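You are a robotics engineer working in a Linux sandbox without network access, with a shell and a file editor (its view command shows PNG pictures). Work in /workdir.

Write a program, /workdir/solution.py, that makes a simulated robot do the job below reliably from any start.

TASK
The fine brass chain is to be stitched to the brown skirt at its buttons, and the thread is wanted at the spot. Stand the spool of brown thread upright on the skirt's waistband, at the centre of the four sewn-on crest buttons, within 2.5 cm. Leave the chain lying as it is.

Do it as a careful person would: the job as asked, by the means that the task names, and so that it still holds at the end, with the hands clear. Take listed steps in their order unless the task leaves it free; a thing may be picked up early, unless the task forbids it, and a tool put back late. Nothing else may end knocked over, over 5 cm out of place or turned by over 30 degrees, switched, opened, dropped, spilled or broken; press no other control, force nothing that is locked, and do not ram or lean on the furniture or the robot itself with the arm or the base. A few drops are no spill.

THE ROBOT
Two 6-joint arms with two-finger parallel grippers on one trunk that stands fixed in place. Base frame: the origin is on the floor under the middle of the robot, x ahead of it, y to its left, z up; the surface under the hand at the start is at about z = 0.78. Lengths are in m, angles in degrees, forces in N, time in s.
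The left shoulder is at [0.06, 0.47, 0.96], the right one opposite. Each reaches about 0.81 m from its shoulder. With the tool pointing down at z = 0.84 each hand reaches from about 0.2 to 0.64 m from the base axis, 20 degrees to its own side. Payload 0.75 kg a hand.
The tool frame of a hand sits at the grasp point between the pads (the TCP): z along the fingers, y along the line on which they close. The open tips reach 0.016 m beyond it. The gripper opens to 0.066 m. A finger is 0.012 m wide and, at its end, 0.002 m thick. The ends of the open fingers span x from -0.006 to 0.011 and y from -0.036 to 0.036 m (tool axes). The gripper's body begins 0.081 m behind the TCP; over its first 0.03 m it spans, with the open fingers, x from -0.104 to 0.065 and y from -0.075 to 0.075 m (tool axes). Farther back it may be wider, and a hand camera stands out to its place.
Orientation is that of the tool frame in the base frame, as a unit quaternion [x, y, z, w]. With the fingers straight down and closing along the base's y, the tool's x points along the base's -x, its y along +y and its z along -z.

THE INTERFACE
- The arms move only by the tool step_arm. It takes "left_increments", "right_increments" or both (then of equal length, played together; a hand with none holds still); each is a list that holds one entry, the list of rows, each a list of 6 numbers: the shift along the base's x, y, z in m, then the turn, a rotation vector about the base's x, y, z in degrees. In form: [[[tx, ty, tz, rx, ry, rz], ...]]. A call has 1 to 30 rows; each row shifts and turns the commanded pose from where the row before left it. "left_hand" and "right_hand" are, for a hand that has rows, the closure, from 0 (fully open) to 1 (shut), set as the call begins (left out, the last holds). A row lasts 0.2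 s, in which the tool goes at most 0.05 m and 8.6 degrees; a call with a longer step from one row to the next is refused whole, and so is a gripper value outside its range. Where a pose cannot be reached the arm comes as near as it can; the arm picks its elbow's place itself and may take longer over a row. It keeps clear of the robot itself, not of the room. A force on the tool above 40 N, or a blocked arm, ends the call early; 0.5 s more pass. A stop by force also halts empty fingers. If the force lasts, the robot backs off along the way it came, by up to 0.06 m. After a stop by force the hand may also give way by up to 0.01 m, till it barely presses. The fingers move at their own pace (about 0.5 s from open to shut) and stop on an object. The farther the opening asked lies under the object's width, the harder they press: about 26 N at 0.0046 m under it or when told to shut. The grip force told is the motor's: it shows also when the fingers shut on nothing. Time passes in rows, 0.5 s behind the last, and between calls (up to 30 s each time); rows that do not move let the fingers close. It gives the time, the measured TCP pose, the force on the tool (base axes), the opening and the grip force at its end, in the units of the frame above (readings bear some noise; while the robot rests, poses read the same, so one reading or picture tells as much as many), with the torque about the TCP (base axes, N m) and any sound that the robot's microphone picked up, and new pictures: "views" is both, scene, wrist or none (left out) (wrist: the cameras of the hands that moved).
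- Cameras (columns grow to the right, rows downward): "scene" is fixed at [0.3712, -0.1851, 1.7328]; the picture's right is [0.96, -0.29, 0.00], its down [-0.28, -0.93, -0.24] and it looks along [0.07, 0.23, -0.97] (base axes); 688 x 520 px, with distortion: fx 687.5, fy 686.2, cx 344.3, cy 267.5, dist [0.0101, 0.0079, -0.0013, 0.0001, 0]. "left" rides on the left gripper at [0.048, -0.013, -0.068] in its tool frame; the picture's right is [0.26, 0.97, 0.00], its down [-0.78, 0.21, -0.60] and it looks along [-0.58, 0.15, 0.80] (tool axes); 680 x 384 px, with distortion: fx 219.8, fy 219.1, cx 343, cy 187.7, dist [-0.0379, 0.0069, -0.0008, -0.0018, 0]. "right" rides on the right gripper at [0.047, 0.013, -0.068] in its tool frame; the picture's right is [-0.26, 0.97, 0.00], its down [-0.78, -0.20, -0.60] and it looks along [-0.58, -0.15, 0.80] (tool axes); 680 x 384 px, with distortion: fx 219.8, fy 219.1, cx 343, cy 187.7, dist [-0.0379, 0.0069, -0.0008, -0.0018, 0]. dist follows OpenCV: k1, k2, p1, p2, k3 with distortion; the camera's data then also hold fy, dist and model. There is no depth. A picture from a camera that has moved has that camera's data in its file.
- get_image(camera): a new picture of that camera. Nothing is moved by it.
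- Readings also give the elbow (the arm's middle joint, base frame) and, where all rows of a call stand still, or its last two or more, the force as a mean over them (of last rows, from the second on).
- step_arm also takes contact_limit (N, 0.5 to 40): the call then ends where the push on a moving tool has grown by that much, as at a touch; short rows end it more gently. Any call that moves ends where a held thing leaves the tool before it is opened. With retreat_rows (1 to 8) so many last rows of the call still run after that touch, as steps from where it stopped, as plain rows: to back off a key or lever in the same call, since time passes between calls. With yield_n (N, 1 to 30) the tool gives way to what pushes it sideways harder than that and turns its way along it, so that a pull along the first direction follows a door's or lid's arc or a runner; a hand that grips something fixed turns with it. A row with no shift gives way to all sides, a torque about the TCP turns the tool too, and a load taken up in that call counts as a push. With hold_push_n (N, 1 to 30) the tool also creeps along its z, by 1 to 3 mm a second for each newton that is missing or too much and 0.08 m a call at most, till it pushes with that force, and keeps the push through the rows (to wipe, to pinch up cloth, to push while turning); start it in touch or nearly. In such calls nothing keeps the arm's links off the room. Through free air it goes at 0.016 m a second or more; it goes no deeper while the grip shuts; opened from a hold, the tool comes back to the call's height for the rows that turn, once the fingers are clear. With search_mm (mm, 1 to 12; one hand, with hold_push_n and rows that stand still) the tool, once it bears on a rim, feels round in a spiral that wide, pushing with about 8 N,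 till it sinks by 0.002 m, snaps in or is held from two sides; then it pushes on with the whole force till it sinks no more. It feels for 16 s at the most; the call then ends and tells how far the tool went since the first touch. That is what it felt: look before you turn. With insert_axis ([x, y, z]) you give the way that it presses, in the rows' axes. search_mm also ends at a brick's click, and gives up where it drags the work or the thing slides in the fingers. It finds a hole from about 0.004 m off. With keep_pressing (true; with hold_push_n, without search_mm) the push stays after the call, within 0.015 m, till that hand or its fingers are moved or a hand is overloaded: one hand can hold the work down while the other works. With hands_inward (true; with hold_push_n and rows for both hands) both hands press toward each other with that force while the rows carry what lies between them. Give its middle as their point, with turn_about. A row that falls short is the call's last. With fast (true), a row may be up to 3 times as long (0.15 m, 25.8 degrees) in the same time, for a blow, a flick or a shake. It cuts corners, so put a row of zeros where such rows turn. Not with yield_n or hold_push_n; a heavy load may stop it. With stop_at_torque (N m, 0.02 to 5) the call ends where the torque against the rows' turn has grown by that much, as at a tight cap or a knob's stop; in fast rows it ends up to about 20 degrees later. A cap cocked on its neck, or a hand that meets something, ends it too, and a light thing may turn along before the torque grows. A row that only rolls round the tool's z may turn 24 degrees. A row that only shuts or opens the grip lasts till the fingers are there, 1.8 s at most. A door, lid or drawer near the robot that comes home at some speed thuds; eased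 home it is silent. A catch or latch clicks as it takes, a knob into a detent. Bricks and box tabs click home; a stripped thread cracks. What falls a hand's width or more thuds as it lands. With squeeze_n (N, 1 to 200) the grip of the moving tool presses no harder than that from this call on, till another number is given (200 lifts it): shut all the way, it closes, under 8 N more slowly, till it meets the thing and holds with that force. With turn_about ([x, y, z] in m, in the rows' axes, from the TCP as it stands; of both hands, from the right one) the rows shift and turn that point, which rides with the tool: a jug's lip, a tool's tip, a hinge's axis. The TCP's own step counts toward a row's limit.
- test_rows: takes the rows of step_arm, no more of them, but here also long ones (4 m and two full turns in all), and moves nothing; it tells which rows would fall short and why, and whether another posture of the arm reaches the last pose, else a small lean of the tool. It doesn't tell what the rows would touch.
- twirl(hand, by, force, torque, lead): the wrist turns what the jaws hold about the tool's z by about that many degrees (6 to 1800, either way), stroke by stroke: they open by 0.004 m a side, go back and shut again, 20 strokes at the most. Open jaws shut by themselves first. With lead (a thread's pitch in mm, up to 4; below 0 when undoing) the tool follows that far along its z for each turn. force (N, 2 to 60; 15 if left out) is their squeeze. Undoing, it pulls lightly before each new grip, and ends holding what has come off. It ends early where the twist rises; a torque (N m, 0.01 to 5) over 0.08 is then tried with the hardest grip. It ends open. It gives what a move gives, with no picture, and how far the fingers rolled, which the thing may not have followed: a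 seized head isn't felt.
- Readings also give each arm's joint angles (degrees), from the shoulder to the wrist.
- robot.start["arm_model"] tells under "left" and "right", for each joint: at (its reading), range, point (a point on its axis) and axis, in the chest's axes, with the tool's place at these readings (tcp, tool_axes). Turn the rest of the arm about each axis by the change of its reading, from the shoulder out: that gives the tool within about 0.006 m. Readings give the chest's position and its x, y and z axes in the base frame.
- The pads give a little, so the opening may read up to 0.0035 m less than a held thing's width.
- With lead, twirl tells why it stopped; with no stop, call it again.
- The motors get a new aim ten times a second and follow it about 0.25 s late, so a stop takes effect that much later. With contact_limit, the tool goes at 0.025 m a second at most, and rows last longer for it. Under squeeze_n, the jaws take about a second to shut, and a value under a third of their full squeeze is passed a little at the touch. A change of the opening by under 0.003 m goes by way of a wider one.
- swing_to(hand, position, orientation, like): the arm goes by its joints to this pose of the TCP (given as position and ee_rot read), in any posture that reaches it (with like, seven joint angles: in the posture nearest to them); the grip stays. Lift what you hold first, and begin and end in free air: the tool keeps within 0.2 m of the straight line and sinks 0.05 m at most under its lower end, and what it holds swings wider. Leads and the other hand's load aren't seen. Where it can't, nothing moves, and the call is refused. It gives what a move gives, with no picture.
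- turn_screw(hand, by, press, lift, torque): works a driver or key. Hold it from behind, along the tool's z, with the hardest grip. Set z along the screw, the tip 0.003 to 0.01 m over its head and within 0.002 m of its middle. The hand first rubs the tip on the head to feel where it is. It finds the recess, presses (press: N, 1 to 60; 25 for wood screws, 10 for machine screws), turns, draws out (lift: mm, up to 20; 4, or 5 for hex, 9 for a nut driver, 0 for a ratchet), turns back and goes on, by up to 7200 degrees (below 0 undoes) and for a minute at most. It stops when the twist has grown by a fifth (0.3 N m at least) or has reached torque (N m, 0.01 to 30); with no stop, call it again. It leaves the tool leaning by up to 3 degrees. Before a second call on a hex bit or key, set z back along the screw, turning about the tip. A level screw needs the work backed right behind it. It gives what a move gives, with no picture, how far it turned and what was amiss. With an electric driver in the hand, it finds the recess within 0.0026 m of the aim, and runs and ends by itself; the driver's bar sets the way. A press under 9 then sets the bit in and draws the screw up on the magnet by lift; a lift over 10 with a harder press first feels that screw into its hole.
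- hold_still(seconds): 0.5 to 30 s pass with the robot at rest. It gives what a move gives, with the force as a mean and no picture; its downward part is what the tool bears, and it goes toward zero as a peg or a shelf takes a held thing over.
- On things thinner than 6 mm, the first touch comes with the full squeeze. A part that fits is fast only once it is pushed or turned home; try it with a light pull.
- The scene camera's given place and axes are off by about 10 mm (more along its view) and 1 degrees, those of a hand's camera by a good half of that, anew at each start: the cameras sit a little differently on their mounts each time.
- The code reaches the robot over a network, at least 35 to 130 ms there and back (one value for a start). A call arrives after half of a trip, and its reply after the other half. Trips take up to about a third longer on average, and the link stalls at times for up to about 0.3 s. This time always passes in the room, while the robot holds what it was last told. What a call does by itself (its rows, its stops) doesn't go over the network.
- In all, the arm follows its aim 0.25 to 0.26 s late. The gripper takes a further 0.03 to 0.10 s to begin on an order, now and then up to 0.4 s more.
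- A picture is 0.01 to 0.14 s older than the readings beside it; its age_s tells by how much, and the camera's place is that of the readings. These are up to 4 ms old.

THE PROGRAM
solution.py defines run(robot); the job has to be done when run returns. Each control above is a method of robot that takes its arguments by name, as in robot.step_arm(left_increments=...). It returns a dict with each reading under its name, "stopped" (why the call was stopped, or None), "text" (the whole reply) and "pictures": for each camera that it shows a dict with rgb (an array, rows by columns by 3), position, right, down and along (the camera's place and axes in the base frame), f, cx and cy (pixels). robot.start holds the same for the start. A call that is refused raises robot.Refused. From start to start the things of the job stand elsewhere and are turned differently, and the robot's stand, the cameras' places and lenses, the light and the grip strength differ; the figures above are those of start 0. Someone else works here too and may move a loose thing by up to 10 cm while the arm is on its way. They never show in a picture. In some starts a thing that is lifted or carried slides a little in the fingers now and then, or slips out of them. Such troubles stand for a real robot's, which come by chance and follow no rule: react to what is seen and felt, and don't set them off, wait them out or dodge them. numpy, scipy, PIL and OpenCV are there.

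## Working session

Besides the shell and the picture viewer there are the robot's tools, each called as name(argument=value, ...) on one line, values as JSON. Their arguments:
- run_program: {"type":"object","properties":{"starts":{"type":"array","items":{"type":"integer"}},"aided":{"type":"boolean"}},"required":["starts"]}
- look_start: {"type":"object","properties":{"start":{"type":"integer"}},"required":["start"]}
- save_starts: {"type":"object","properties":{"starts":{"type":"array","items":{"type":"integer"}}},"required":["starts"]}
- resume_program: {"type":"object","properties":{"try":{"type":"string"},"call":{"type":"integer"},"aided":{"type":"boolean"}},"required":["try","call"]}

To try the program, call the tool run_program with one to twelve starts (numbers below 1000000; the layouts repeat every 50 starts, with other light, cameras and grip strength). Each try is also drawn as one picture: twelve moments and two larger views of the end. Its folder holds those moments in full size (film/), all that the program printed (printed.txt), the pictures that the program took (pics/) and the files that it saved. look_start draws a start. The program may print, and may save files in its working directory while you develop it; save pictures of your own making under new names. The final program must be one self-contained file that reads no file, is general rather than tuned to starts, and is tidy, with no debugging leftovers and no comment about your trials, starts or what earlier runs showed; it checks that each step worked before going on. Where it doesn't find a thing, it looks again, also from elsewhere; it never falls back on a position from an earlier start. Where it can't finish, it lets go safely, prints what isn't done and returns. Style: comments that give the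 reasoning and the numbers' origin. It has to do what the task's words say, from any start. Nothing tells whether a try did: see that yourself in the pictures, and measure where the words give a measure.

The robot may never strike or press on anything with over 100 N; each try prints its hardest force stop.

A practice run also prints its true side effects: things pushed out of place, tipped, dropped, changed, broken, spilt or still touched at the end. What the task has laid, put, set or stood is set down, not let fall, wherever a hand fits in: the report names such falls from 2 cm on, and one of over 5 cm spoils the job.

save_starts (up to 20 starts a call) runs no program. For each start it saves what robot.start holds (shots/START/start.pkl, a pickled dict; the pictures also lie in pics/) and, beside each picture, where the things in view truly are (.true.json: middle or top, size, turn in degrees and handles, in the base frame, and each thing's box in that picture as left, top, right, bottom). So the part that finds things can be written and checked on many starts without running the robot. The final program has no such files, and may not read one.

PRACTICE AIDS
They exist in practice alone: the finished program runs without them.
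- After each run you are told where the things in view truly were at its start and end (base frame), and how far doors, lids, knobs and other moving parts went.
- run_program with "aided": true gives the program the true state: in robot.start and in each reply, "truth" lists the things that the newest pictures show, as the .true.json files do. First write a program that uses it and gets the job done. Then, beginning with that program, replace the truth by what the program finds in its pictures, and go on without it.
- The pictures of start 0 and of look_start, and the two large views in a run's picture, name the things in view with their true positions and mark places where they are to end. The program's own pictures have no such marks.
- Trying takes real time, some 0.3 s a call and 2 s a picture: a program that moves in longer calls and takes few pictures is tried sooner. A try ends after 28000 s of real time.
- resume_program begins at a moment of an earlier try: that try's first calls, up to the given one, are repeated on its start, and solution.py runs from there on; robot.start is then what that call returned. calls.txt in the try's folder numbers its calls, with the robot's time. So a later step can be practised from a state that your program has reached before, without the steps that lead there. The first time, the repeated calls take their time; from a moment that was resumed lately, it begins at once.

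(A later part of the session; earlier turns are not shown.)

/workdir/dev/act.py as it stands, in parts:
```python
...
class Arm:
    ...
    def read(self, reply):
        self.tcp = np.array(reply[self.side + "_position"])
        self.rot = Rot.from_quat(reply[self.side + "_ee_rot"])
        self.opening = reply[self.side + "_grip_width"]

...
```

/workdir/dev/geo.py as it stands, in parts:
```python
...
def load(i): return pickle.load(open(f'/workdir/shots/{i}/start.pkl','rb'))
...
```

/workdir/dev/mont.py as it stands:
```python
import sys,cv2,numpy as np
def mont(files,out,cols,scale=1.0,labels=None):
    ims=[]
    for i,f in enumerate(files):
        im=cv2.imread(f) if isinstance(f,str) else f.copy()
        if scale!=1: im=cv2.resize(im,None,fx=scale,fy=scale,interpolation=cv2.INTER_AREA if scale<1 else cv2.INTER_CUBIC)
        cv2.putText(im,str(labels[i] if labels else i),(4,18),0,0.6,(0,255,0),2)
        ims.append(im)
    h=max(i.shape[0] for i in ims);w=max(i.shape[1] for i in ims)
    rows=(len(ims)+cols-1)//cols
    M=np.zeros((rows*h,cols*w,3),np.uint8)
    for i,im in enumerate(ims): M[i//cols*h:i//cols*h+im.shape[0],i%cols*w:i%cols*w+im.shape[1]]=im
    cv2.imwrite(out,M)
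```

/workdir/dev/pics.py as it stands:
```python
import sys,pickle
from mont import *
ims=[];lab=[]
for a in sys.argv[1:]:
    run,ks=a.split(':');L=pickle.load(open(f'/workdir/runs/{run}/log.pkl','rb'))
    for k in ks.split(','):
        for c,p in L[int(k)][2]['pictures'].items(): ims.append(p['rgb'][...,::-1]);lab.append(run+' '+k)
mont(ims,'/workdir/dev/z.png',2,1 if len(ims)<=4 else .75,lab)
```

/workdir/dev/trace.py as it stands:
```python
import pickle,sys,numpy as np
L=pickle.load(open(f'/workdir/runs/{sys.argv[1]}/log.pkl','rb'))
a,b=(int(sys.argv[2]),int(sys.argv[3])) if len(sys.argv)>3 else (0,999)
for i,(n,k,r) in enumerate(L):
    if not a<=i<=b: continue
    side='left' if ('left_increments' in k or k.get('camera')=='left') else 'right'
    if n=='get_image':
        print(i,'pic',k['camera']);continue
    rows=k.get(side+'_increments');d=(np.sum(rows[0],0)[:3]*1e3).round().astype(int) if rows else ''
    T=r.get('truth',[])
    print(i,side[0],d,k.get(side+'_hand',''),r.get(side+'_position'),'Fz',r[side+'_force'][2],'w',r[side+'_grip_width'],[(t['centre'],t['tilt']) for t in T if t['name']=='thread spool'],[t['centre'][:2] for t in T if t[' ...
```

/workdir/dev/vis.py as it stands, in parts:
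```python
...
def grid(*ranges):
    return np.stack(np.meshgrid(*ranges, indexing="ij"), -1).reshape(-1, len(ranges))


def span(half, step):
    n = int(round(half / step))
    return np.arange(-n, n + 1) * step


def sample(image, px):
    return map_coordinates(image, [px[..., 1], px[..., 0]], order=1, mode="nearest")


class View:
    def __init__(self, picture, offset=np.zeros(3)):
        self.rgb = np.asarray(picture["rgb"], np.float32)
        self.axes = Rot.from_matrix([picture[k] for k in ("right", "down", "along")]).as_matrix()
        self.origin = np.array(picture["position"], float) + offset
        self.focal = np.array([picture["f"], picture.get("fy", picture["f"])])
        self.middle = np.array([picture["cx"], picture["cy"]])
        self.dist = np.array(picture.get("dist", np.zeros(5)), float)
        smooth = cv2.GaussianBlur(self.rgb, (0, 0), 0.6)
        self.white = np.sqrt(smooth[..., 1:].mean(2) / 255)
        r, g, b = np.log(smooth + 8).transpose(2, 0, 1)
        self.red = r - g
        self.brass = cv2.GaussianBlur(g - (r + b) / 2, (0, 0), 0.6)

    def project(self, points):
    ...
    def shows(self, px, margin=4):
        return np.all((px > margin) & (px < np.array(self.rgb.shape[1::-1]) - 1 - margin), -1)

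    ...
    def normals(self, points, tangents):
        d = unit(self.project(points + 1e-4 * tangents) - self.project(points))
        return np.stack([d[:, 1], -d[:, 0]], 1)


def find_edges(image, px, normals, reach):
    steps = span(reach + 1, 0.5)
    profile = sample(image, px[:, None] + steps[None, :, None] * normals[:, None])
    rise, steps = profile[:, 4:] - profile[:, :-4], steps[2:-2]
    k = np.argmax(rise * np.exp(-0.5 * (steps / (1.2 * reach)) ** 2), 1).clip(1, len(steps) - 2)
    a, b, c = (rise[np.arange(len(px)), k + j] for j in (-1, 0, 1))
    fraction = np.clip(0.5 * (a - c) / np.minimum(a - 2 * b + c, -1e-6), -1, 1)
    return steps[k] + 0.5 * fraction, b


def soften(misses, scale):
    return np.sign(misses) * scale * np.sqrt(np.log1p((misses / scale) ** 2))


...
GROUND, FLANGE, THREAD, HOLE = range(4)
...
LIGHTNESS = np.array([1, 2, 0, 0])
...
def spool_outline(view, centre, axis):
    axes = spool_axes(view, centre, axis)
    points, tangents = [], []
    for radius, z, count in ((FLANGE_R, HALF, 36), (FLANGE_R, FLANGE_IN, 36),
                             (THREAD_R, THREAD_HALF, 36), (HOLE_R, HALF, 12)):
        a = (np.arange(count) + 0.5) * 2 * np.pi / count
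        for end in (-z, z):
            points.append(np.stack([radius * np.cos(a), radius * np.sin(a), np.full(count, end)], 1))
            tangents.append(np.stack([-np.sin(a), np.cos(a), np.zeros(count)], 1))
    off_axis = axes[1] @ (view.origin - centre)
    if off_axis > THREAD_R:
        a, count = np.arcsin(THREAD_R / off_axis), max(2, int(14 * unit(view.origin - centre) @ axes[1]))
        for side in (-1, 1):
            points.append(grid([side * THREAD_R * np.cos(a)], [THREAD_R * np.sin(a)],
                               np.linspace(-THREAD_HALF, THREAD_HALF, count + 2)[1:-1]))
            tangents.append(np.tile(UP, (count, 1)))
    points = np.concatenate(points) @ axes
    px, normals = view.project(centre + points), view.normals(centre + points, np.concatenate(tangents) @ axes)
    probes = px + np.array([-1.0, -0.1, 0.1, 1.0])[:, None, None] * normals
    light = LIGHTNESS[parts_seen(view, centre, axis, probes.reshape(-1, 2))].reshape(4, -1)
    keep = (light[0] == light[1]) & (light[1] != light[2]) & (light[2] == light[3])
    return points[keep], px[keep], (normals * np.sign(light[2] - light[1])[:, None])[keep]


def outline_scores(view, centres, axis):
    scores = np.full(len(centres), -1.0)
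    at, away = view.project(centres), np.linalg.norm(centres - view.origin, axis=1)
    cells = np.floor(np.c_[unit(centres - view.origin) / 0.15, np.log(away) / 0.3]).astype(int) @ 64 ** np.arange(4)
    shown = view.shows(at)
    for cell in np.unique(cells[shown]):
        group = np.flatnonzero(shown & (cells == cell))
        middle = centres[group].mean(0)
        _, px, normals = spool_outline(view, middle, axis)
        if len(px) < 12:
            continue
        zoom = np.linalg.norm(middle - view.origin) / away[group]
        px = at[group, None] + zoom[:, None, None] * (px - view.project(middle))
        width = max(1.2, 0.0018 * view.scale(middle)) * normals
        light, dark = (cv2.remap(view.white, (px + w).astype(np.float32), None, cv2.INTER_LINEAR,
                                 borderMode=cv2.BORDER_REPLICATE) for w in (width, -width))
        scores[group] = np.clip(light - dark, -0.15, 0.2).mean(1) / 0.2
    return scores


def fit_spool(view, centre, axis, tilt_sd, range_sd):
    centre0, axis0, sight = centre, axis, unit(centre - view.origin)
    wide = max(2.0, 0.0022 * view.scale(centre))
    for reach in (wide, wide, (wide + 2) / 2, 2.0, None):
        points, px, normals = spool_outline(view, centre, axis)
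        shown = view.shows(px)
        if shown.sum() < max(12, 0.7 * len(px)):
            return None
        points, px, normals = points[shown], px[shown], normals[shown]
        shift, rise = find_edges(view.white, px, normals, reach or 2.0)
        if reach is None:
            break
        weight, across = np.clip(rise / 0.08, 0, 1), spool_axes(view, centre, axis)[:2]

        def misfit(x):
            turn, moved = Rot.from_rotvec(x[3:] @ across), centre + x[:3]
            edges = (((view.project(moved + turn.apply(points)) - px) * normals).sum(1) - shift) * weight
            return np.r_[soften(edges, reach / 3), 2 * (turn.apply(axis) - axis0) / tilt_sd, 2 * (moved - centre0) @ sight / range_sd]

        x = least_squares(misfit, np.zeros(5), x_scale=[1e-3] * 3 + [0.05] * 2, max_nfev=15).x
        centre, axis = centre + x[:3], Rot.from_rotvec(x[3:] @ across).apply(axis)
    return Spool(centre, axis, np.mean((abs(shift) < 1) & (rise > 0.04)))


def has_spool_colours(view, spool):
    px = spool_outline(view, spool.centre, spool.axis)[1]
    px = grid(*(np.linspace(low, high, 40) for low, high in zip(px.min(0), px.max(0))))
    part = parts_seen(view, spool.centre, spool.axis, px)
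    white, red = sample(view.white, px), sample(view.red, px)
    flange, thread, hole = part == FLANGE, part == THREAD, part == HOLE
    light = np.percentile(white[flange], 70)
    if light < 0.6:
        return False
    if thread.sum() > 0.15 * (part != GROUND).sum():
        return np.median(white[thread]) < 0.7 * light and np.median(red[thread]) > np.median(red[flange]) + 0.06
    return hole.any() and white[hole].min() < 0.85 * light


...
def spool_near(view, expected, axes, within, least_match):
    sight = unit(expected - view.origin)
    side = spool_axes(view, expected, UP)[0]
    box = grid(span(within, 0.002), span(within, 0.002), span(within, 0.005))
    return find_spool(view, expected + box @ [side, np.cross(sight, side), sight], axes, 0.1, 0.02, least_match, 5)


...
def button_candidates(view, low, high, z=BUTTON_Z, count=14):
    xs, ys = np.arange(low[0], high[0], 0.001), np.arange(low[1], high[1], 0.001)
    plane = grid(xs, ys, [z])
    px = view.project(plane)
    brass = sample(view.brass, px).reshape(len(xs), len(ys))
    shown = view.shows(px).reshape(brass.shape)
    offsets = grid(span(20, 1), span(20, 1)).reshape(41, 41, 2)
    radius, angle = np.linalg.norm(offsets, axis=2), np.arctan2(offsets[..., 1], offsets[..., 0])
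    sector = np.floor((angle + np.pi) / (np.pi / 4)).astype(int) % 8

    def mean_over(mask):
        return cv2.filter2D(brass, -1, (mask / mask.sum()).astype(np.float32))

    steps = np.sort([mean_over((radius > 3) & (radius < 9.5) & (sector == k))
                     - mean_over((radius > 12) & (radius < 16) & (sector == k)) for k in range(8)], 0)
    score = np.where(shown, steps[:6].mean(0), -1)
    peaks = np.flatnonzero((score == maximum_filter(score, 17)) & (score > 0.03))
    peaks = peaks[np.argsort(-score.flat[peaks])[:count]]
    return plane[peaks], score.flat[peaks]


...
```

```bash
cd /workdir/dev; cut -c1-200 ../runs/006_start11/notes.txt | head -50; echo; cut -c1-200 ../runs/006_start14/notes.txt; grep -h leg ../runs/006_start{3,7,8}/notes.txt
```

```text
3 survey [ 0.297 -0.029  0.804] [ 0. -0.  1.] 0.8 [ 0.634 -0.15   0.788] [0.006 0.    0.   ] 0.358 ([0.313, -0.041, 0.801], 0)
4 calib right [ 0.0016 -0.0029  0.0035] 1.0 ([0.313, -0.041, 0.801], 0)
7 pick [ 0.322 -0.04   0.802] [0.01 0.02 1.  ] 0.83 miss [ 15.6 -29.8  69.2] ([0.313, -0.041, 0.801], 0)
15 survey [ 0.285 -0.085  0.804] [-0.  0.  1.] 0.78 [ 0.634 -0.15   0.788] [0.006 0.    0.   ] 0.3548 ([0.301, -0.096, 0.801], 0)
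18 pick [ 0.31  -0.096  0.801] [0.01 0.02 1.  ] 0.83 miss [ 17.7 -30.9  69.8] ([0.301, -0.096, 0.801], 0)
20 pick [ 0.308 -0.098  0.801] [0.01 0.05 1.  ] 0.68 miss [-7.4  1.6 39.1] ([0.301, -0.096, 0.801], 0)
28 survey [ 0.285 -0.085  0.804] [-0.  0.  1.] 0.78 [ 0.634 -0.15   0.788] [0.006 0.    0.   ] 0.3548 ([0.301, -0.096, 0.801], 0)
31 pick [ 0.31  -0.096  0.801] [0.01 0.02 1.  ] 0.84 miss [ 17.7 -31.2  71.1] ([0.301, -0.096, 0.801], 0)
33 pick [ 0.308 -0.098  0.801] [0.01 0.04 1.  ] 0.7 miss [-5.8  2.3 37. ] ([0.301, -0.096, 0.801], 0)
41 survey [ 0.285 -0.085  0.804] [-0.  0.  1.] 0.78 [ 0.634 -0.15   0.788] [0.006 0.    0.   ] 0.3548 ([0.301, -0.096, 0.801], 0)
44 pick [ 0.311 -0.096  0.801] [0.01 0.02 1.  ] 0.85 miss [ 14.8 -29.9  71.4] ([0.301, -0.096, 0.801], 0)
46 pick [ 0.308 -0.098  0.801] [0.01 0.05 1.  ] 0.68 miss [-3.7  0.4 37.9] ([0.301, -0.096, 0.801], 0)
54 survey [ 0.285 -0.085  0.804] [-0.  0.  1.] 0.78 [ 0.634 -0.15   0.788] [0.006 0.    0.   ] 0.3548 ([0.301, -0.096, 0.801], 0)
57 pick [ 0.311 -0.096  0.801] [0.01 0.02 1.  ] 0.83 miss [ 12.5 -30.4  69.4] ([0.301, -0.096, 0.801], 0)
59 pick [ 0.308 -0.098  0.801] [0.01 0.05 1.  ] 0.66 miss [-2.   0.3 37.4] ([0.301, -0.096, 0.801], 0)
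61 pick [ 0.305 -0.101  0.803] [0.01 0.05 1.  ] 0.62 miss [ 1.8  1.3 -1.9] ([0.301, -0.096, 0.801], 0)
78 down [26.1 23.6 20.3 16.6 12.5 10.2  8.   5.2  1.7 -1.1 -3.9 -3.9 -4. ] ([0.306, -0.094, 0.801], 0)
86 survey [ 0.289 -0.083  0.804] [-0. -0.  1.] 0.83 [ 0.634 -0.15   0.788] [0.006 0.    0.   ] 0.3507 ([0.306, -0.094, 0.801], 0)
89 pick [ 0.315 -0.094  0.801] [0.01 0.03 1.  ] 0.86 miss [ 16.2 -30.7  68.3] ([0.306, -0.094, 0.801], 0)
91 pick [ 0.312 -0.096  0.802] [0.01 0.04 1.  ] 0.7 miss [-5.4  1.7 37.2] ([0.306, -0.094, 0.801], 0)
99 survey [ 0.289 -0.083  0.804] [-0. -0.  1.] 0.83 [ 0.634 -0.15   0.788] [0.006 0.    0.   ] 0.351 ([0.306, -0.094, 0.801], 0)
102 pick [ 0.314 -0.094  0.801] [0.01 0.02 1.  ] 0.85 miss [ 17.1 -27.2  65.6] ([0.306, -0.094, 0.801], 0)
104 pick [ 0.312 -0.096  0.801] [0.01 0.05 1.  ] 0.69 miss [-4.1 -0.3 40.6] ([0.306, -0.094, 0.801], 0)
112 survey [ 0.289 -0.083  0.804] [-0. -0.  1.] 0.84 [ 0.634 -0.15   0.788] [0.006 0.    0.   ] 0.3508 ([0.306, -0.094, 0.801], 0)
115 pick [ 0.315 -0.093  0.8  ] [0.01 0.03 1.  ] 0.82 miss [ 15.5 -27.7  69.6] ([0.306, -0.094, 0.801], 0)
117 pick [ 0.312 -0.096  0.801] [0.01 0.04 1.  ] 0.66 miss [-3.  -0.4 36.5] ([0.306, -0.094, 0.801], 0)
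125 survey [ 0.289 -0.083  0.804] [-0. -0.  1.] 0.85 [ 0.634 -0.15   0.788] [0.006 0.    0.   ] 0.3508 ([0.306, -0.094, 0.801], 0)
128 pick [ 0.315 -0.093  0.801] [0.01 0.03 1.  ] 0.85 miss [ 16.5 -25.9  68.6] ([0.306, -0.094, 0.801], 0)
130 pick [ 0.312 -0.096  0.801] [0.01 0.04 1.  ] 0.66 miss [-4.5 -1.  38. ] ([0.306, -0.094, 0.801], 0)
132 pick [ 0.31  -0.098  0.803] [0.01 0.03 1.  ] 0.51 miss [-0.5  2.5 -2.4] ([0.306, -0.094, 0.801], 0)
140 survey [ 0.289 -0.083  0.804] [-0. -0.  1.] 0.83 [ 0.634 -0.15   0.788] [0.006 0.    0.   ] 0.3507 ([0.306, -0.094, 0.801], 0)
143 pick [ 0.315 -0.094  0.801] [0.01 0.02 1.  ] 0.83 miss [ 15.6 -29.3  65.2] ([0.306, -0.094, 0.801], 0)
145 pick [ 0.312 -0.095  0.801] [0.02 0.05 1.  ] 0.68 miss [-2.9  1.  39.9] ([0.306, -0.094, 0.801], 0)

3 survey [0.377 0.004 0.804] [ 0. -0.  1.] 0.81 [ 0.647 -0.097  0.788] [0.006 0.    0.   ] 0.2883 ([0.369, -0.008, 0.801], 0)
4 calib right [-0.0053 -0.0079  0.0079] 1.0 ([0.369, -0.008, 0.801], 0)
7 pick [ 0.363 -0.008  0.788] [-0.08  0.05  1.  ] 0.8 miss [25.   8.5 73.7] ([0.369, -0.008, 0.801], 0)
9 pick [ 0.356 -0.007  0.792] [-0.07  0.08  0.99] 0.71 miss [-7.9  7.4 36.9] ([0.369, -0.008, 0.801], 0)
11 pick [ 0.356 -0.006  0.794] [-0.08  0.08  0.99] 0.72 miss [-3.7 -0.1 -0.4] ([0.369, -0.008, 0.801], 0)
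13 pick [ 0.356 -0.007  0.794] [-0.08  0.05  1.  ] 0.75 miss [ 0.  -0.4 -2.4] ([0.369, -0.008, 0.801], 0)
17 held [ 0.008  -0.0012  0.0048] [-0.72  0.11 -0.68] 0.51 0.0224 ([0.366, -0.013, 0.829], 2)
19 leg [ 0.4388 -0.044   0.8437] 0.011 ([0.45, -0.05, 0.841], 0)
20 leg [ 0.5183 -0.0836  0.832 ] -0.001 ([0.528, -0.091, 0.828], 0)
21 leg [ 0.5968 -0.1235  0.8293] -0.003 ([0.604, -0.133, 0.822], 1)
22 buttons [0.92 1.   0.04 0.79] 0.088 ([0.605, -0.133, 0.822], 1)
22 held [ 0.0074 -0.0018  0.0068] [-0.76  0.08 -0.65] 0.57 0.0224 ([0.605, -0.133, 0.822], 1)
22 place [ 39.7  25.4 -15.2] turn [ 0. -0.  0.] band [-3.8 -3.6  2.8] 0.0 ([0.605, -0.133, 0.822], 1)
27 buttons [0.   0.25 0.71 0.08] 0.033 ([0.647, -0.106, 0.859], 2)
27 held [ 0.0076 -0.002   0.0069] [-0.78  0.09 -0.62] 0.51 0.0224 ([0.647, -0.106, 0.859], 2)
27 place [ -4.6  -2.9 -52.1] turn [ 4.3 -5.   0.6] band [-3.8 -3.6  2.8] 0.0 ([0.647, -0.106, 0.859], 2)
29 buttons [0.   1.   0.42 0.67] 0.083 ([0.641, -0.104, 0.827], 5)
29 held [ 0.0076 -0.0016  0.0067] [-0.77  0.1  -0.63] 0.46 0.0224 ([0.641, -0.104, 0.827], 5)
29 place [  5.5  -5.2 -20.4] turn [-0.  0. -0.] band [-3.9 -3.8  2.6] 0.0 ([0.641, -0.104, 0.827], 5)
31 buttons [0.   1.   0.46 0.54] 0.079 ([0.646, -0.109, 0.827], 5)
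31 held [ 0.0076 -0.0016  0.0067] [-0.77  0.1  -0.63] 0.51 0.0224 ([0.646, -0.109, 0.827], 5)
31 place [  0.2   0.  -21.5] turn [-0.  0. -0.] band [-3.8 -3.7  2.5] 0.0 ([0.646, -0.109, 0.827], 5)
37 down [ 8.6  5.7  4.4 -0.3 -0.7 -0.7] ([0.648, -0.108, 0.806], 5)
48 survey [ 0.653 -0.093  0.803] [-0.   -0.01  1.  ] 0.9 [ 0.647 -0.097  0.788] [0.006 0.    0.   ] 0.0079 ([0.648, -0.103, 0.805], 0)
18 leg [0.4016 0.0044 0.8434] 0.002 ([0.405, 0.002, 0.835], 1)
19 leg [ 0.4691 -0.0364  0.8445] 0.004 ([0.473, -0.039, 0.837], 0)
20 leg [ 0.5377 -0.0796  0.8397] -0.001 ([0.541, -0.083, 0.831], 0)
21 leg [ 0.6084 -0.1197  0.839 ] -0.002 ([0.61, -0.124, 0.83], 0)
17 leg [ 0.4756 -0.038   0.8549] 0.009 ([0.463, -0.035, 0.842], 1)
18 leg [ 0.5425 -0.0805  0.8437] -0.002 ([0.53, -0.076, 0.832], 1)
19 leg [ 0.6158 -0.1256  0.8444] -0.001 ([0.604, -0.116, 0.838], 3)
17 leg [ 0.4857 -0.066   0.8566] 0.009 ([0.477, -0.061, 0.844], 4)
18 leg [ 0.5544 -0.0973  0.8449] -0.002 ([0.545, -0.093, 0.834], 7)
19 leg [ 0.6248 -0.1313  0.845 ] -0.002 ([0.615, -0.122, 0.838], 9)
```

```bash
cd /workdir/dev; python pics.py 006_start11:20,22,61,65; python trace.py 006_start11 18 24; python trace.py 006_start11 60 68;  cut -c1-200 ../runs/006_start8/notes.txt
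```

```text
18 r [0 0 0]  [0.2752, -0.1611, 0.9008] Fz 5.7 w 0.066 [([0.301, -0.096, 0.801], 0)] [[0.742, -0.155]] 
19 r [ 33  35 -61]  [0.3069, -0.1325, 0.8347] Fz 5.0 w 0.066 [([0.301, -0.096, 0.801], 0)] [[0.742, -0.155]] 
20 r [0 0 0]  [0.3072, -0.1319, 0.8341] Fz 4.2 w 0.066 [([0.301, -0.096, 0.801], 0)] [[0.742, -0.155]] 
21 r [  1  33 -22]  [0.3075, -0.0986, 0.8136] Fz 6.2 w 0.066 [([0.301, -0.096, 0.801], 0)] [[0.742, -0.155]] 
22 r [0 0 0]  [0.3076, -0.0981, 0.8136] Fz 5.7 w 0.066 [([0.301, -0.096, 0.801], 0)] [[0.742, -0.155]] 
23 r [ 0  0 45]  [0.3042, -0.1019, 0.8416] Fz -9.6 w 0.066 [([0.301, -0.096, 0.801], 0)] [[0.742, -0.155]] 
24 r [ 0  0 17]  [0.3065, -0.1013, 0.8594] Fz -9.8 w 0.066 [([0.301, -0.096, 0.801], 0)] [[0.742, -0.155]] 
60 r [  2  28 -25]  [0.3068, -0.0994, 0.8135] Fz 6.1 w 0.066 [([0.301, -0.096, 0.801], 0)] [[0.742, -0.155]] 
61 r [0 0 0]  [0.3068, -0.0989, 0.8134] Fz 6.7 w 0.066 [([0.301, -0.096, 0.801], 0)] [[0.742, -0.155]] 
62 r [0 0 0] 1 [0.3068, -0.0982, 0.8134] Fz 3.4 w 0.023 [([0.302, -0.096, 0.801], 0)] [[0.742, -0.155]] 
63 r [ 0  0 30]  [0.3039, -0.1008, 0.828] Fz -9.8 w 0.023 [([0.299, -0.1, 0.816], 2)] [[0.742, -0.155]] 
64 r [ 0  0 15]  [0.3045, -0.102, 0.8426] Fz -9.4 w 0.023 [([0.3, -0.101, 0.83], 2)] [[0.742, -0.155]] 
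65 r [0 0 0]  [0.3047, -0.1018, 0.843] Fz -8.4 w 0.023 [([0.3, -0.101, 0.83], 2)] [[0.742, -0.155]] 
66 r [  0   0 -18]  [0.3089, -0.0969, 0.843] Fz 4.8 w 0.023 [([0.304, -0.096, 0.83], 0)] [[0.742, -0.155]] 
67 r [ 0  0 -3]  [0.3091, -0.0966, 0.8405] Fz 5.0 w 0.023 [([0.305, -0.095, 0.828], 0)] [[0.742, -0.155]] 
68 r [ 0  0 -3]  [0.3089, -0.0967, 0.8372] Fz 6.2 w 0.023 [([0.305, -0.095, 0.825], 0)] [[0.742, -0.155]] 
3 survey [ 0.395 -0.029  0.803] [0. 0. 1.] 0.8 [ 0.63  -0.111  0.788] [0.006 0.    0.   ] 0.2494 ([0.409, -0.029, 0.801], 0)
4 calib right [ 0.0021 -0.0018 -0.001 ] 1.0 ([0.409, -0.029, 0.801], 0)
7 pick [ 0.418 -0.03   0.804] [ 0.04 -0.01  1.  ] 0.82 miss [  1.7 -26.6  76. ] ([0.409, -0.029, 0.801], 0)
9 pick [ 0.42  -0.035  0.806] [0.06 0.01 1.  ] 0.75 miss [-6.1 -3.2 34.6] ([0.409, -0.029, 0.801], 0)
11 pick [ 0.419 -0.037  0.806] [ 0.04 -0.03  1.  ] 0.82 miss [ 0.3 -1.5 -1.7] ([0.409, -0.029, 0.801], 0)
15 held [ 0.0087 -0.0004  0.0059] [-0.69 -0.01 -0.72] 0.63 0.0222 ([0.406, -0.033, 0.833], 1)
17 leg [ 0.4857 -0.066   0.8566] 0.009 ([0.477, -0.061, 0.844], 4)
18 leg [ 0.5544 -0.0973  0.8449] -0.002 ([0.545, -0.093, 0.834], 7)
19 leg [ 0.6248 -0.1313  0.845 ] -0.002 ([0.615, -0.122, 0.838], 9)
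20 buttons [0.79 1.   0.5  0.96] 0.108 ([0.616, -0.122, 0.839], 9)
20 held [ 0.0082 -0.0002  0.0053] [-0.66 -0.   -0.75] 0.56 0.0214 ([0.616, -0.122, 0.839], 9)
20 place [ 28.1  14.6 -34.1] turn [-0.  0.  0.] band [ 1.6  1.7 -1.8] 0.0 ([0.616, -0.122, 0.839], 9)
22 buttons [0.25 1.   0.33 0.71] 0.084 ([0.646, -0.109, 0.829], 9)
22 held [ 0.008  -0.0004  0.0054] [-0.66 -0.   -0.75] 0.6 0.0214 ([0.646, -0.109, 0.829], 9)
22 place [ -0.6   2.8 -24.5] turn [-0.  0.  0.] band [ 2.3  1.7 -0.7] 0.0 ([0.646, -0.109, 0.829], 9)
24 buttons [0.5  1.   0.58 0.58] 0.097 ([0.646, -0.11, 0.818], 9)
24 held [ 0.0079 -0.0004  0.0052] [-0.66 -0.01 -0.75] 0.54 0.0214 ([0.646, -0.11, 0.818], 9)
24 place [ -0.6   2.7 -13.1] turn [-0.  0.  0.] band [ 1.5  2.8 -1. ] 0.0 ([0.646, -0.11, 0.818], 9)
30 down [12.8  8.6  5.9  2.6  1.3  0.7] ([0.648, -0.108, 0.806], 9)
40 survey [ 0.64  -0.113  0.804] [-0. -0.  1.] 0.95 [ 0.631 -0.111  0.788] [0.006 0.    0.   ] 0.0092 ([0.65, -0.108, 0.805], 0)
```

View /workdir/dev/z.png

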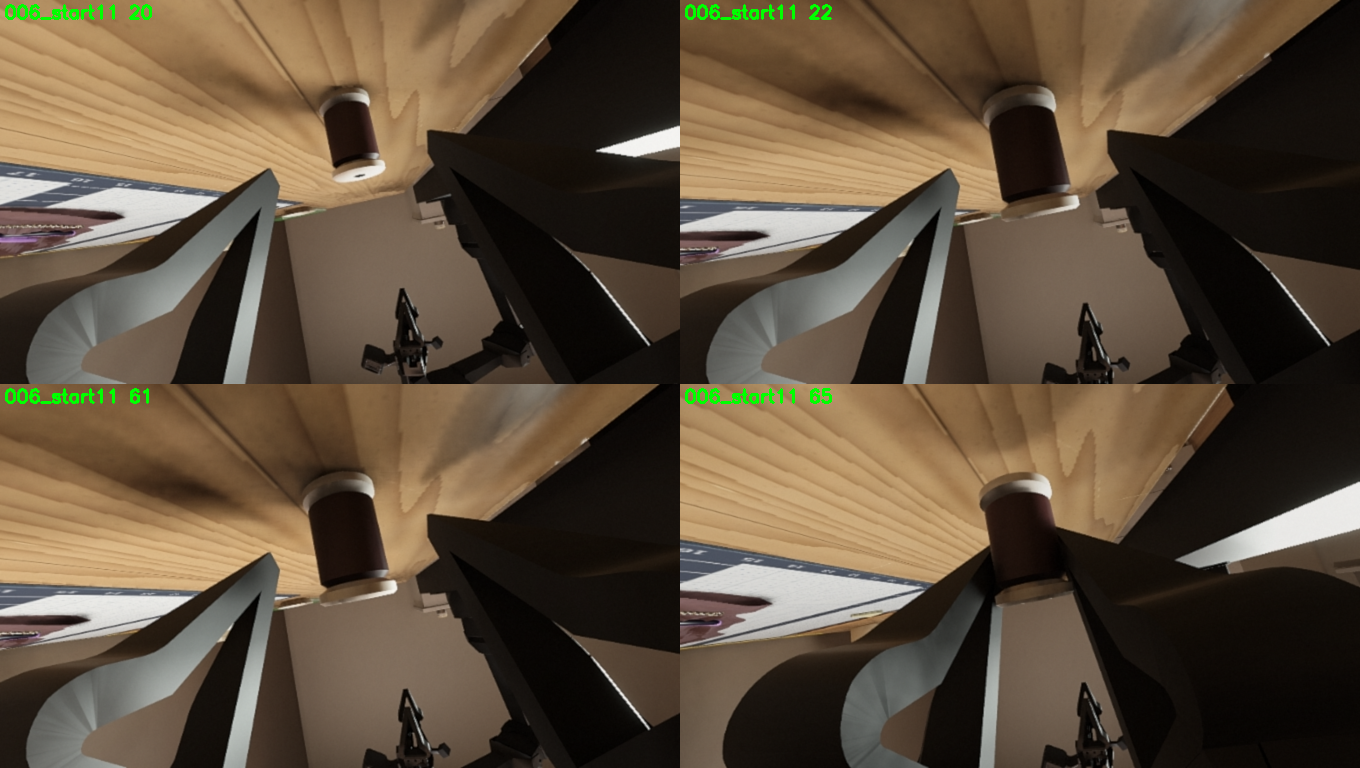

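```bash
cd /workdir/dev; cat > mkset.py <<'E'
import pickle,glob,os,re,numpy as np
from scipy.spatial.transform import Rotation as Rot
S=[]
for d in sorted(glob.glob('/workdir/runs/*')):
    if not os.path.exists(d+'/notes.txt') or os.path.basename(d)<'005': continue
    L=pickle.load(open(d+'/log.pkl','rb'));off={}
    for l in open(d+'/notes.txt'):
        m=re.match(r'\d+ calib (\w+) \[(.*?)\]',l)
        if m: off[m[1]]=np.array(m[2].split(),float)
    for i,(n,k,r) in enumerate(L):
        t=[t for t in r.get('truth',[]) if t['name']=='thread spool']
        if i==0 or not t: continue
        for c,p in (r.get('pictures') or {}).items():
            e=dict(run=os.path.basename(d),i=i,cam=c,pic=p,truth=t[0])
            if c!='scene':
                if c not in off: continue
                rot=Rot.from_quat(r[c+'_ee_rot']);e.update(off=rot.apply(off[c]),tcp=np.array(r[c+'_position']),rot=rot,held=r[c+'_grip_width']<0.05)
            S.append(e)
pickle.dump(S,open('set.pkl','wb'));print(len(S),sum(e['cam']=='scene' for e in S));print(S[0]['truth'])
E
python mkset.py
cat > tw.py <<'E'
import pickle,sys,importlib,numpy as np,time
from multiprocessing import Pool
V=importlib.import_module(sys.argv[1])
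S=[e for e in pickle.load(open('set.pkl','rb')) if e['cam']!='scene' and e['truth']['tilt']<20 and np.linalg.norm(e['tcp']-e['truth']['centre'])<0.13]
S=[e for e in S if e['run']!='006_start11' or e['i']<70 or e['i'] in (132,)]
def f(e):
    v=V.View(e['pic'],e['off']);c=np.array(e['truth']['centre'])+[0,0,0.002]
    s=V.spool_near(v,c,[V.UP],0.025,0.2)
    return s
if __name__=='__main__':
    cv2=V.cv2;cv2.setNumThreads(1)
    with Pool(2) as p: R=p.map(f,S)
    pickle.dump(R,open(f'tw_{sys.argv[1]}.pkl','wb'))
    last=None
    for e,s in zip(S,R):
        if e['run']!=last: print('\n'+e['run'][4:],end=': ');last=e['run']
        if s is None: print(f"{e['i']}:--",end=' ')
        else:
            d=((s.centre-e['truth']['centre'])*1e3).round().astype(int)
            print(f"{'h' if e['held'] else ''}{s.match*100:.0f}({d[0]},{d[1]},{d[2]})",end=' ')
    for h in (0,1):
        m=[s.match if s else 0 for e,s in zip(S,R) if e['held']==h];print('\nheld',h,np.percentile(m,[0,10,50,90]).round(2))
E
time OMP_NUM_THREADS=1 python tw.py vis
```

```text
178 46
{'name': 'thread spool', 'centre': [0.338, -0.028, 0.801], 'size': [0.028, 0.028, 0.043], 'yaw': 84.0, 'tilt': 0, 'foot_top_z': [0.78, 0.823]}

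start2: 91(1,8,3) 78(5,6,6) 83(5,5,5) h67(4,2,4) h59(4,0,-2) h63(4,-1,-3) h61(4,-1,-2) 
start3: 88(-5,4,-5) 75(-4,1,-2) 81(-3,1,-2) h56(-3,0,-3) h56(-2,3,-3) h58(-3,1,-2) h59(-2,1,-3) 84(-5,5,-5) 73(-5,1,-2) 78(-4,1,-2) h60(-3,0,-2) h58(-2,2,-2) h53(-2,2,-3) h58(-2,3,-2) 
start4: 89(-9,8,-12) 9:-- 78(-9,7,-12) 75(-11,6,-7) 82(-10,6,-6) h58(-10,5,-7) h61(-6,9,-5) h58(-5,8,-5) h63(-6,10,-5) 
start6: 82(-7,0,-11) 68(-9,1,-6) 66(-8,2,-4) h49(-7,1,-5) h59(-4,6,-4) h50(-5,4,-3) h59(-4,6,-4) 
start11: 83(9,1,1) 9:-- 83(9,0,0) 68(7,-2,0) 22:-- 84(9,0,0) 69(7,-2,0) 35:-- 86(10,0,0) 68(7,-2,0) 48:-- 83(10,-1,0) 65(7,-2,0) 61:-- h23(3,-16,9) 30(3,-9,5) 
start13: 87(8,0,2) 79(9,-3,5) 71(7,-5,6) h57(6,-4,5) h60(6,-6,3) h54(5,-6,4) h51(8,-6,3) h57(7,-7,3) 
start14: 81(-6,0,-12) 72(-13,1,-9) 77(-13,1,-7) 70(-13,1,-6) h40(-11,2,-5) h58(-7,8,-3) h50(-6,9,-3) h48(-7,9,-4) h48(-7,9,-3) 
start15: 79(-4,-1,-9) 70(-5,-1,-3) 68(-4,-1,-3) h48(-3,-1,-3) h45(-6,0,0) h48(-5,0,0) h60(-2,3,-2) 
start3: 87(-6,4,-5) 74(-5,1,-2) 82(-3,1,-2) h57(-3,0,-2) h54(-2,3,-2) h55(-1,3,-2) h59(-1,3,-2) 
start7: 84(9,4,3) 75(11,-3,4) 75(12,-5,4) h62(10,-4,2) h54(10,-10,-5) h56(10,-10,-6) 
start8: 82(9,-1,3) 75(11,-6,5) 81(10,-8,5) h63(9,-7,4) h57(8,-10,-3) h61(8,-11,-2) h54(8,-10,-2) 
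start9: 84(8,0,-1) 82(8,-3,2) 78(8,-4,2) 75(8,-4,2) h54(6,-7,4) h55(7,-6,-3) h61(6,-7,-3) h57(6,-8,-1) 
held 0 [0.   0.12 0.78 0.86]

held 1 [0.23 0.48 0.57 0.61]
real	0m13.604s
user	0m25.352s
sys	0m0.146s
```

```bash
cd /workdir/dev; python - <<'E'
s=open('vis.py').read()
s=s.replace('''        self.white = np.sqrt(smooth[..., 1:].mean(2) / 255)
''','''        self.tones = np.sqrt(smooth / 255)
        self.white = np.sqrt(smooth[..., 1:].mean(2) / 255)
''')
old=s[s.index("def find_edges"):s.index("def soften")]
new='''def edge_profile(image, px, normals, reach):
    steps = span(reach + 1, 0.5)
    profile = sample(image, px[:, None] + steps[None, :, None] * normals[:, None])
    return profile[:, 4:] - profile[:, :-4]


def nearest_edge(rise, reach):
    steps = span(reach + 1, 0.5)[2:-2]
    k = np.argmax(rise * np.exp(-0.5 * (steps / (1.2 * reach)) ** 2), 1).clip(1, len(steps) - 2)
    a, b, c = (rise[np.arange(len(rise)), k + j] for j in (-1, 0, 1))
    fraction = np.clip(0.5 * (a - c) / np.minimum(a - 2 * b + c, -1e-6), -1, 1)
    return steps[k] + 0.5 * fraction, b


def find_edges(image, px, normals, reach):
    return nearest_edge(edge_profile(image, px, normals, reach), reach)


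def spool_contrast(change, rim):
    lighter = change[..., 1:].mean(-1)
    paler = change[..., 2] - change[..., 0]
    return np.where(rim, np.maximum(np.maximum(lighter, PALE * paler), -DARK * lighter), lighter)

import os
PALE, DARK = float(os.environ.get('PALE', 1)), float(os.environ.get('DARK', 0.5))

'''
s=s.replace(old,new)
s=s.replace('''    return map_coordinates(image, [px[..., 1], px[..., 0]], order=1, mode="nearest")''','''    flat = px.reshape(-1, px.shape[-2], 2).astype(np.float32)
    values = np.concatenate([cv2.remap(image, flat[k:k + 30000], None, cv2.INTER_LINEAR, borderMode=cv2.BORDER_REPLICATE)
                             for k in range(0, len(flat), 30000)])
    return values.reshape(px.shape[:-1] + image.shape[2:])''')
s=s.replace('''    return points[keep], px[keep], (normals * np.sign(light[2] - light[1])[:, None])[keep]''','''    rim = light[1] + light[2] == LIGHTNESS[GROUND] + LIGHTNESS[FLANGE]
    return points[keep], px[keep], (normals * np.sign(light[2] - light[1])[:, None])[keep], rim[keep]''')
s=s.replace("_, px, normals = spool_outline(view, middle, axis)","_, px, normals, rim = spool_outline(view, middle, axis)")
old=s[s.index("        light, dark = (cv2.remap"):s.index("    return scores\n")]
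s=s.replace(old,'''        change = sample(view.tones, px + width) - sample(view.tones, px - width)
        scores[group] = np.clip(spool_contrast(change, rim), -0.15, 0.2).mean(1) / 0.2
''')
s=s.replace("points, px, normals = spool_outline(view, centre, axis)","points, px, normals, rim = spool_outline(view, centre, axis)")
s=s.replace('''        points, px, normals = points[shown], px[shown], normals[shown]
        shift, rise = find_edges(view.white, px, normals, reach or 2.0)
''','''        points, px, normals, rim = points[shown], px[shown], normals[shown], rim[shown]
        change = edge_profile(view.tones, px, normals, reach or 2.0)
        shift, rise = nearest_edge(spool_contrast(change, rim[:, None]), reach or 2.0)
''')
s=s.replace("    if light < 0.6:\n        return False\n","")
s=s.replace("return hole.any() and white[hole].min() < 0.85 * light","return light > 0.5 and hole.any() and white[hole].min() < 0.85 * light")
s=s.replace('''    plane = grid(xs, ys, [z])
    px = view.project(plane)
    brass = sample(view.brass, px).reshape(len(xs), len(ys))
    shown = view.shows(px).reshape(brass.shape)''','''    plane = grid(xs, ys, [z])
    px = view.project(plane).reshape(len(xs), len(ys), 2)
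    brass, shown = sample(view.brass, px), view.shows(px)''')
open('vis2.py','w').write(s)
E
export OMP_NUM_THREADS=1; python tw.py vis2;  PALE=0 DARK=0 python tw.py vis2 | tail -9; PALE=1 DARK=1 python tw.py vis2 | tail -11
```

```text
start2: 90(1,8,3) 82(5,6,6) 81(5,5,5) h76(4,2,4) h61(4,0,-2) h61(4,-1,-3) h64(4,-1,-2) 
start3: 87(-5,4,-5) 79(-4,1,-2) 82(-3,1,-2) h65(-3,1,-3) h57(-2,3,-3) h68(-3,1,-2) h69(-2,1,-3) 81(-5,4,-5) 76(-5,0,-2) 83(-3,1,-2) h70(-3,0,-2) h59(-2,2,-2) h57(-2,2,-3) h63(-2,3,-3) 
start4: 89(-8,8,-12) 9:-- 81(-9,7,-12) 82(-11,6,-7) 84(-10,6,-6) h67(-10,5,-7) h64(-6,9,-5) h60(-5,8,-5) h63(-6,10,-5) 
start6: 82(-7,0,-11) 71(-9,1,-6) 69(-8,2,-4) h67(-7,2,-6) h60(-4,7,-4) h63(-2,7,-5) h65(-4,6,-5) 
start11: 84(9,1,1) 53(3,-2,2) 84(9,0,0) 71(7,-2,0) 77(5,-3,0) 85(9,0,0) 74(7,-2,0) 73(4,-3,0) 85(10,0,0) 73(7,-2,0) 75(4,-3,0) 82(10,0,0) 69(7,-2,0) 80(5,-3,0) h61(4,-2,1) 76(4,-2,0) 
start13: 91(8,0,2) 80(9,-3,5) 76(8,-3,5) h68(6,-4,5) h56(6,-6,3) h59(6,-5,2) h50(8,-6,3) h58(7,-7,2) 
start14: 85(-6,0,-13) 75(-13,1,-9) 73(-13,2,-7) 70(-12,2,-7) h65(-11,2,-5) h61(-7,8,-3) h56(-6,9,-3) h49(-7,9,-4) h55(-7,9,-3) 
start15: 82(-4,-1,-9) 71(-5,-1,-3) 78(-4,0,-3) h65(-3,0,-4) h59(-3,3,-2) h65(-1,4,-3) h59(-1,3,-3) 
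start3: 87(-6,4,-5) 76(-5,1,-2) 83(-3,1,-2) h67(-3,1,-3) h55(-2,3,-2) h57(-1,3,-2) h61(-1,3,-2) 
start7: 87(9,3,3) 79(11,-2,4) 84(12,-5,4) h72(10,-4,2) h50(9,-10,-5) h59(10,-10,-6) 
start8: 87(9,-1,3) 78(11,-6,5) 81(10,-8,5) h68(9,-7,4) h60(8,-10,-3) h61(8,-11,-2) h55(8,-10,-2) 
start9: 87(8,0,-1) 83(8,-3,2) 79(8,-4,2) 76(8,-4,2) h62(7,-4,1) h59(7,-6,-3) h61(6,-7,-3) h55(6,-8,-1) 
held 0 [0.   0.71 0.81 0.87]

held 1 [0.49 0.55 0.61 0.68]
start14: 80(-6,0,-13) 71(-13,1,-9) 77(-13,1,-7) 71(-13,1,-6) h43(-11,2,-5) h58(-7,8,-3) h48(-6,9,-3) h48(-7,9,-4) h51(-7,9,-3) 
start15: 79(-4,-1,-9) 70(-5,-1,-3) 78(-4,0,-3) h48(-3,-1,-3) h46(-6,0,0) h47(-5,0,0) h48(-4,1,0) 
start3: 87(-6,4,-5) 74(-5,1,-2) 81(-3,1,-2) h57(-3,0,-2) h55(-2,3,-2) h55(-1,3,-2) h60(-1,3,-2) 
start7: 84(9,4,3) 76(11,-3,4) 77(12,-5,4) h62(10,-4,2) h54(10,-10,-5) h54(10,-10,-6) 
start8: 82(9,-1,3) 75(11,-6,5) 83(10,-8,5) h63(9,-7,4) h57(8,-10,-3) h61(8,-11,-2) h55(8,-10,-2) 
start9: 85(8,0,-1) 82(8,-3,2) 78(8,-4,2) 75(8,-4,2) h54(6,-7,4) h55(7,-7,-3) h60(6,-7,-3) h59(6,-8,-1) 
held 0 [0.   0.69 0.79 0.85]

held 1 [0.43 0.48 0.56 0.62]
start11: 84(9,1,1) 57(3,0,1) 82(9,-1,0) 74(7,-3,0) 71(5,-3,0) 83(9,0,0) 75(7,-2,0) 73(4,-3,0) 83(10,0,0) 75(7,-2,0) 64(4,-3,0) 81(10,-1,0) 69(7,-2,0) 73(5,-3,0) h63(4,-1,1) 73(4,-3,1) 
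start13: 88(8,0,3) 81(9,-3,5) 73(7,-5,6) h64(7,-1,3) h59(6,-6,3) h65(6,-5,2) h54(8,-6,3) h55(7,-7,2) 
start14: 84(-6,0,-13) 77(-13,1,-9) 72(-13,2,-7) 69(-12,2,-7) h64(-11,3,-6) h63(-7,8,-3) h56(-6,8,-3) h53(-7,9,-4) h61(-7,9,-3) 
start15: 82(-4,-1,-9) 71(-5,-1,-3) 77(-4,0,-3) h67(-3,0,-4) h59(-2,4,-3) h63(-1,4,-3) h61(-1,4,-3) 
start3: 85(-6,4,-5) 75(-5,1,-2) 81(-3,1,-2) h71(-3,2,-3) h58(-2,3,-2) h58(-1,3,-2) h62(-1,3,-2) 
start7: 88(9,3,4) 78(11,-3,4) 82(12,-5,4) h75(10,-3,1) h53(9,-10,-4) h59(10,-11,-5) 
start8: 86(9,-1,3) 78(10,-6,5) 83(10,-8,5) h72(9,-7,4) h60(8,-10,-3) h62(8,-11,-2) h55(8,-10,-2) 
start9: 84(7,-1,-1) 83(8,-3,2) 78(8,-4,2) 76(8,-4,2) h63(6,-7,4) h58(7,-7,-3) h59(6,-7,-3) h54(6,-8,-1) 
held 0 [0.   0.7  0.8  0.85]

held 1 [0.53 0.55 0.62 0.72]
```

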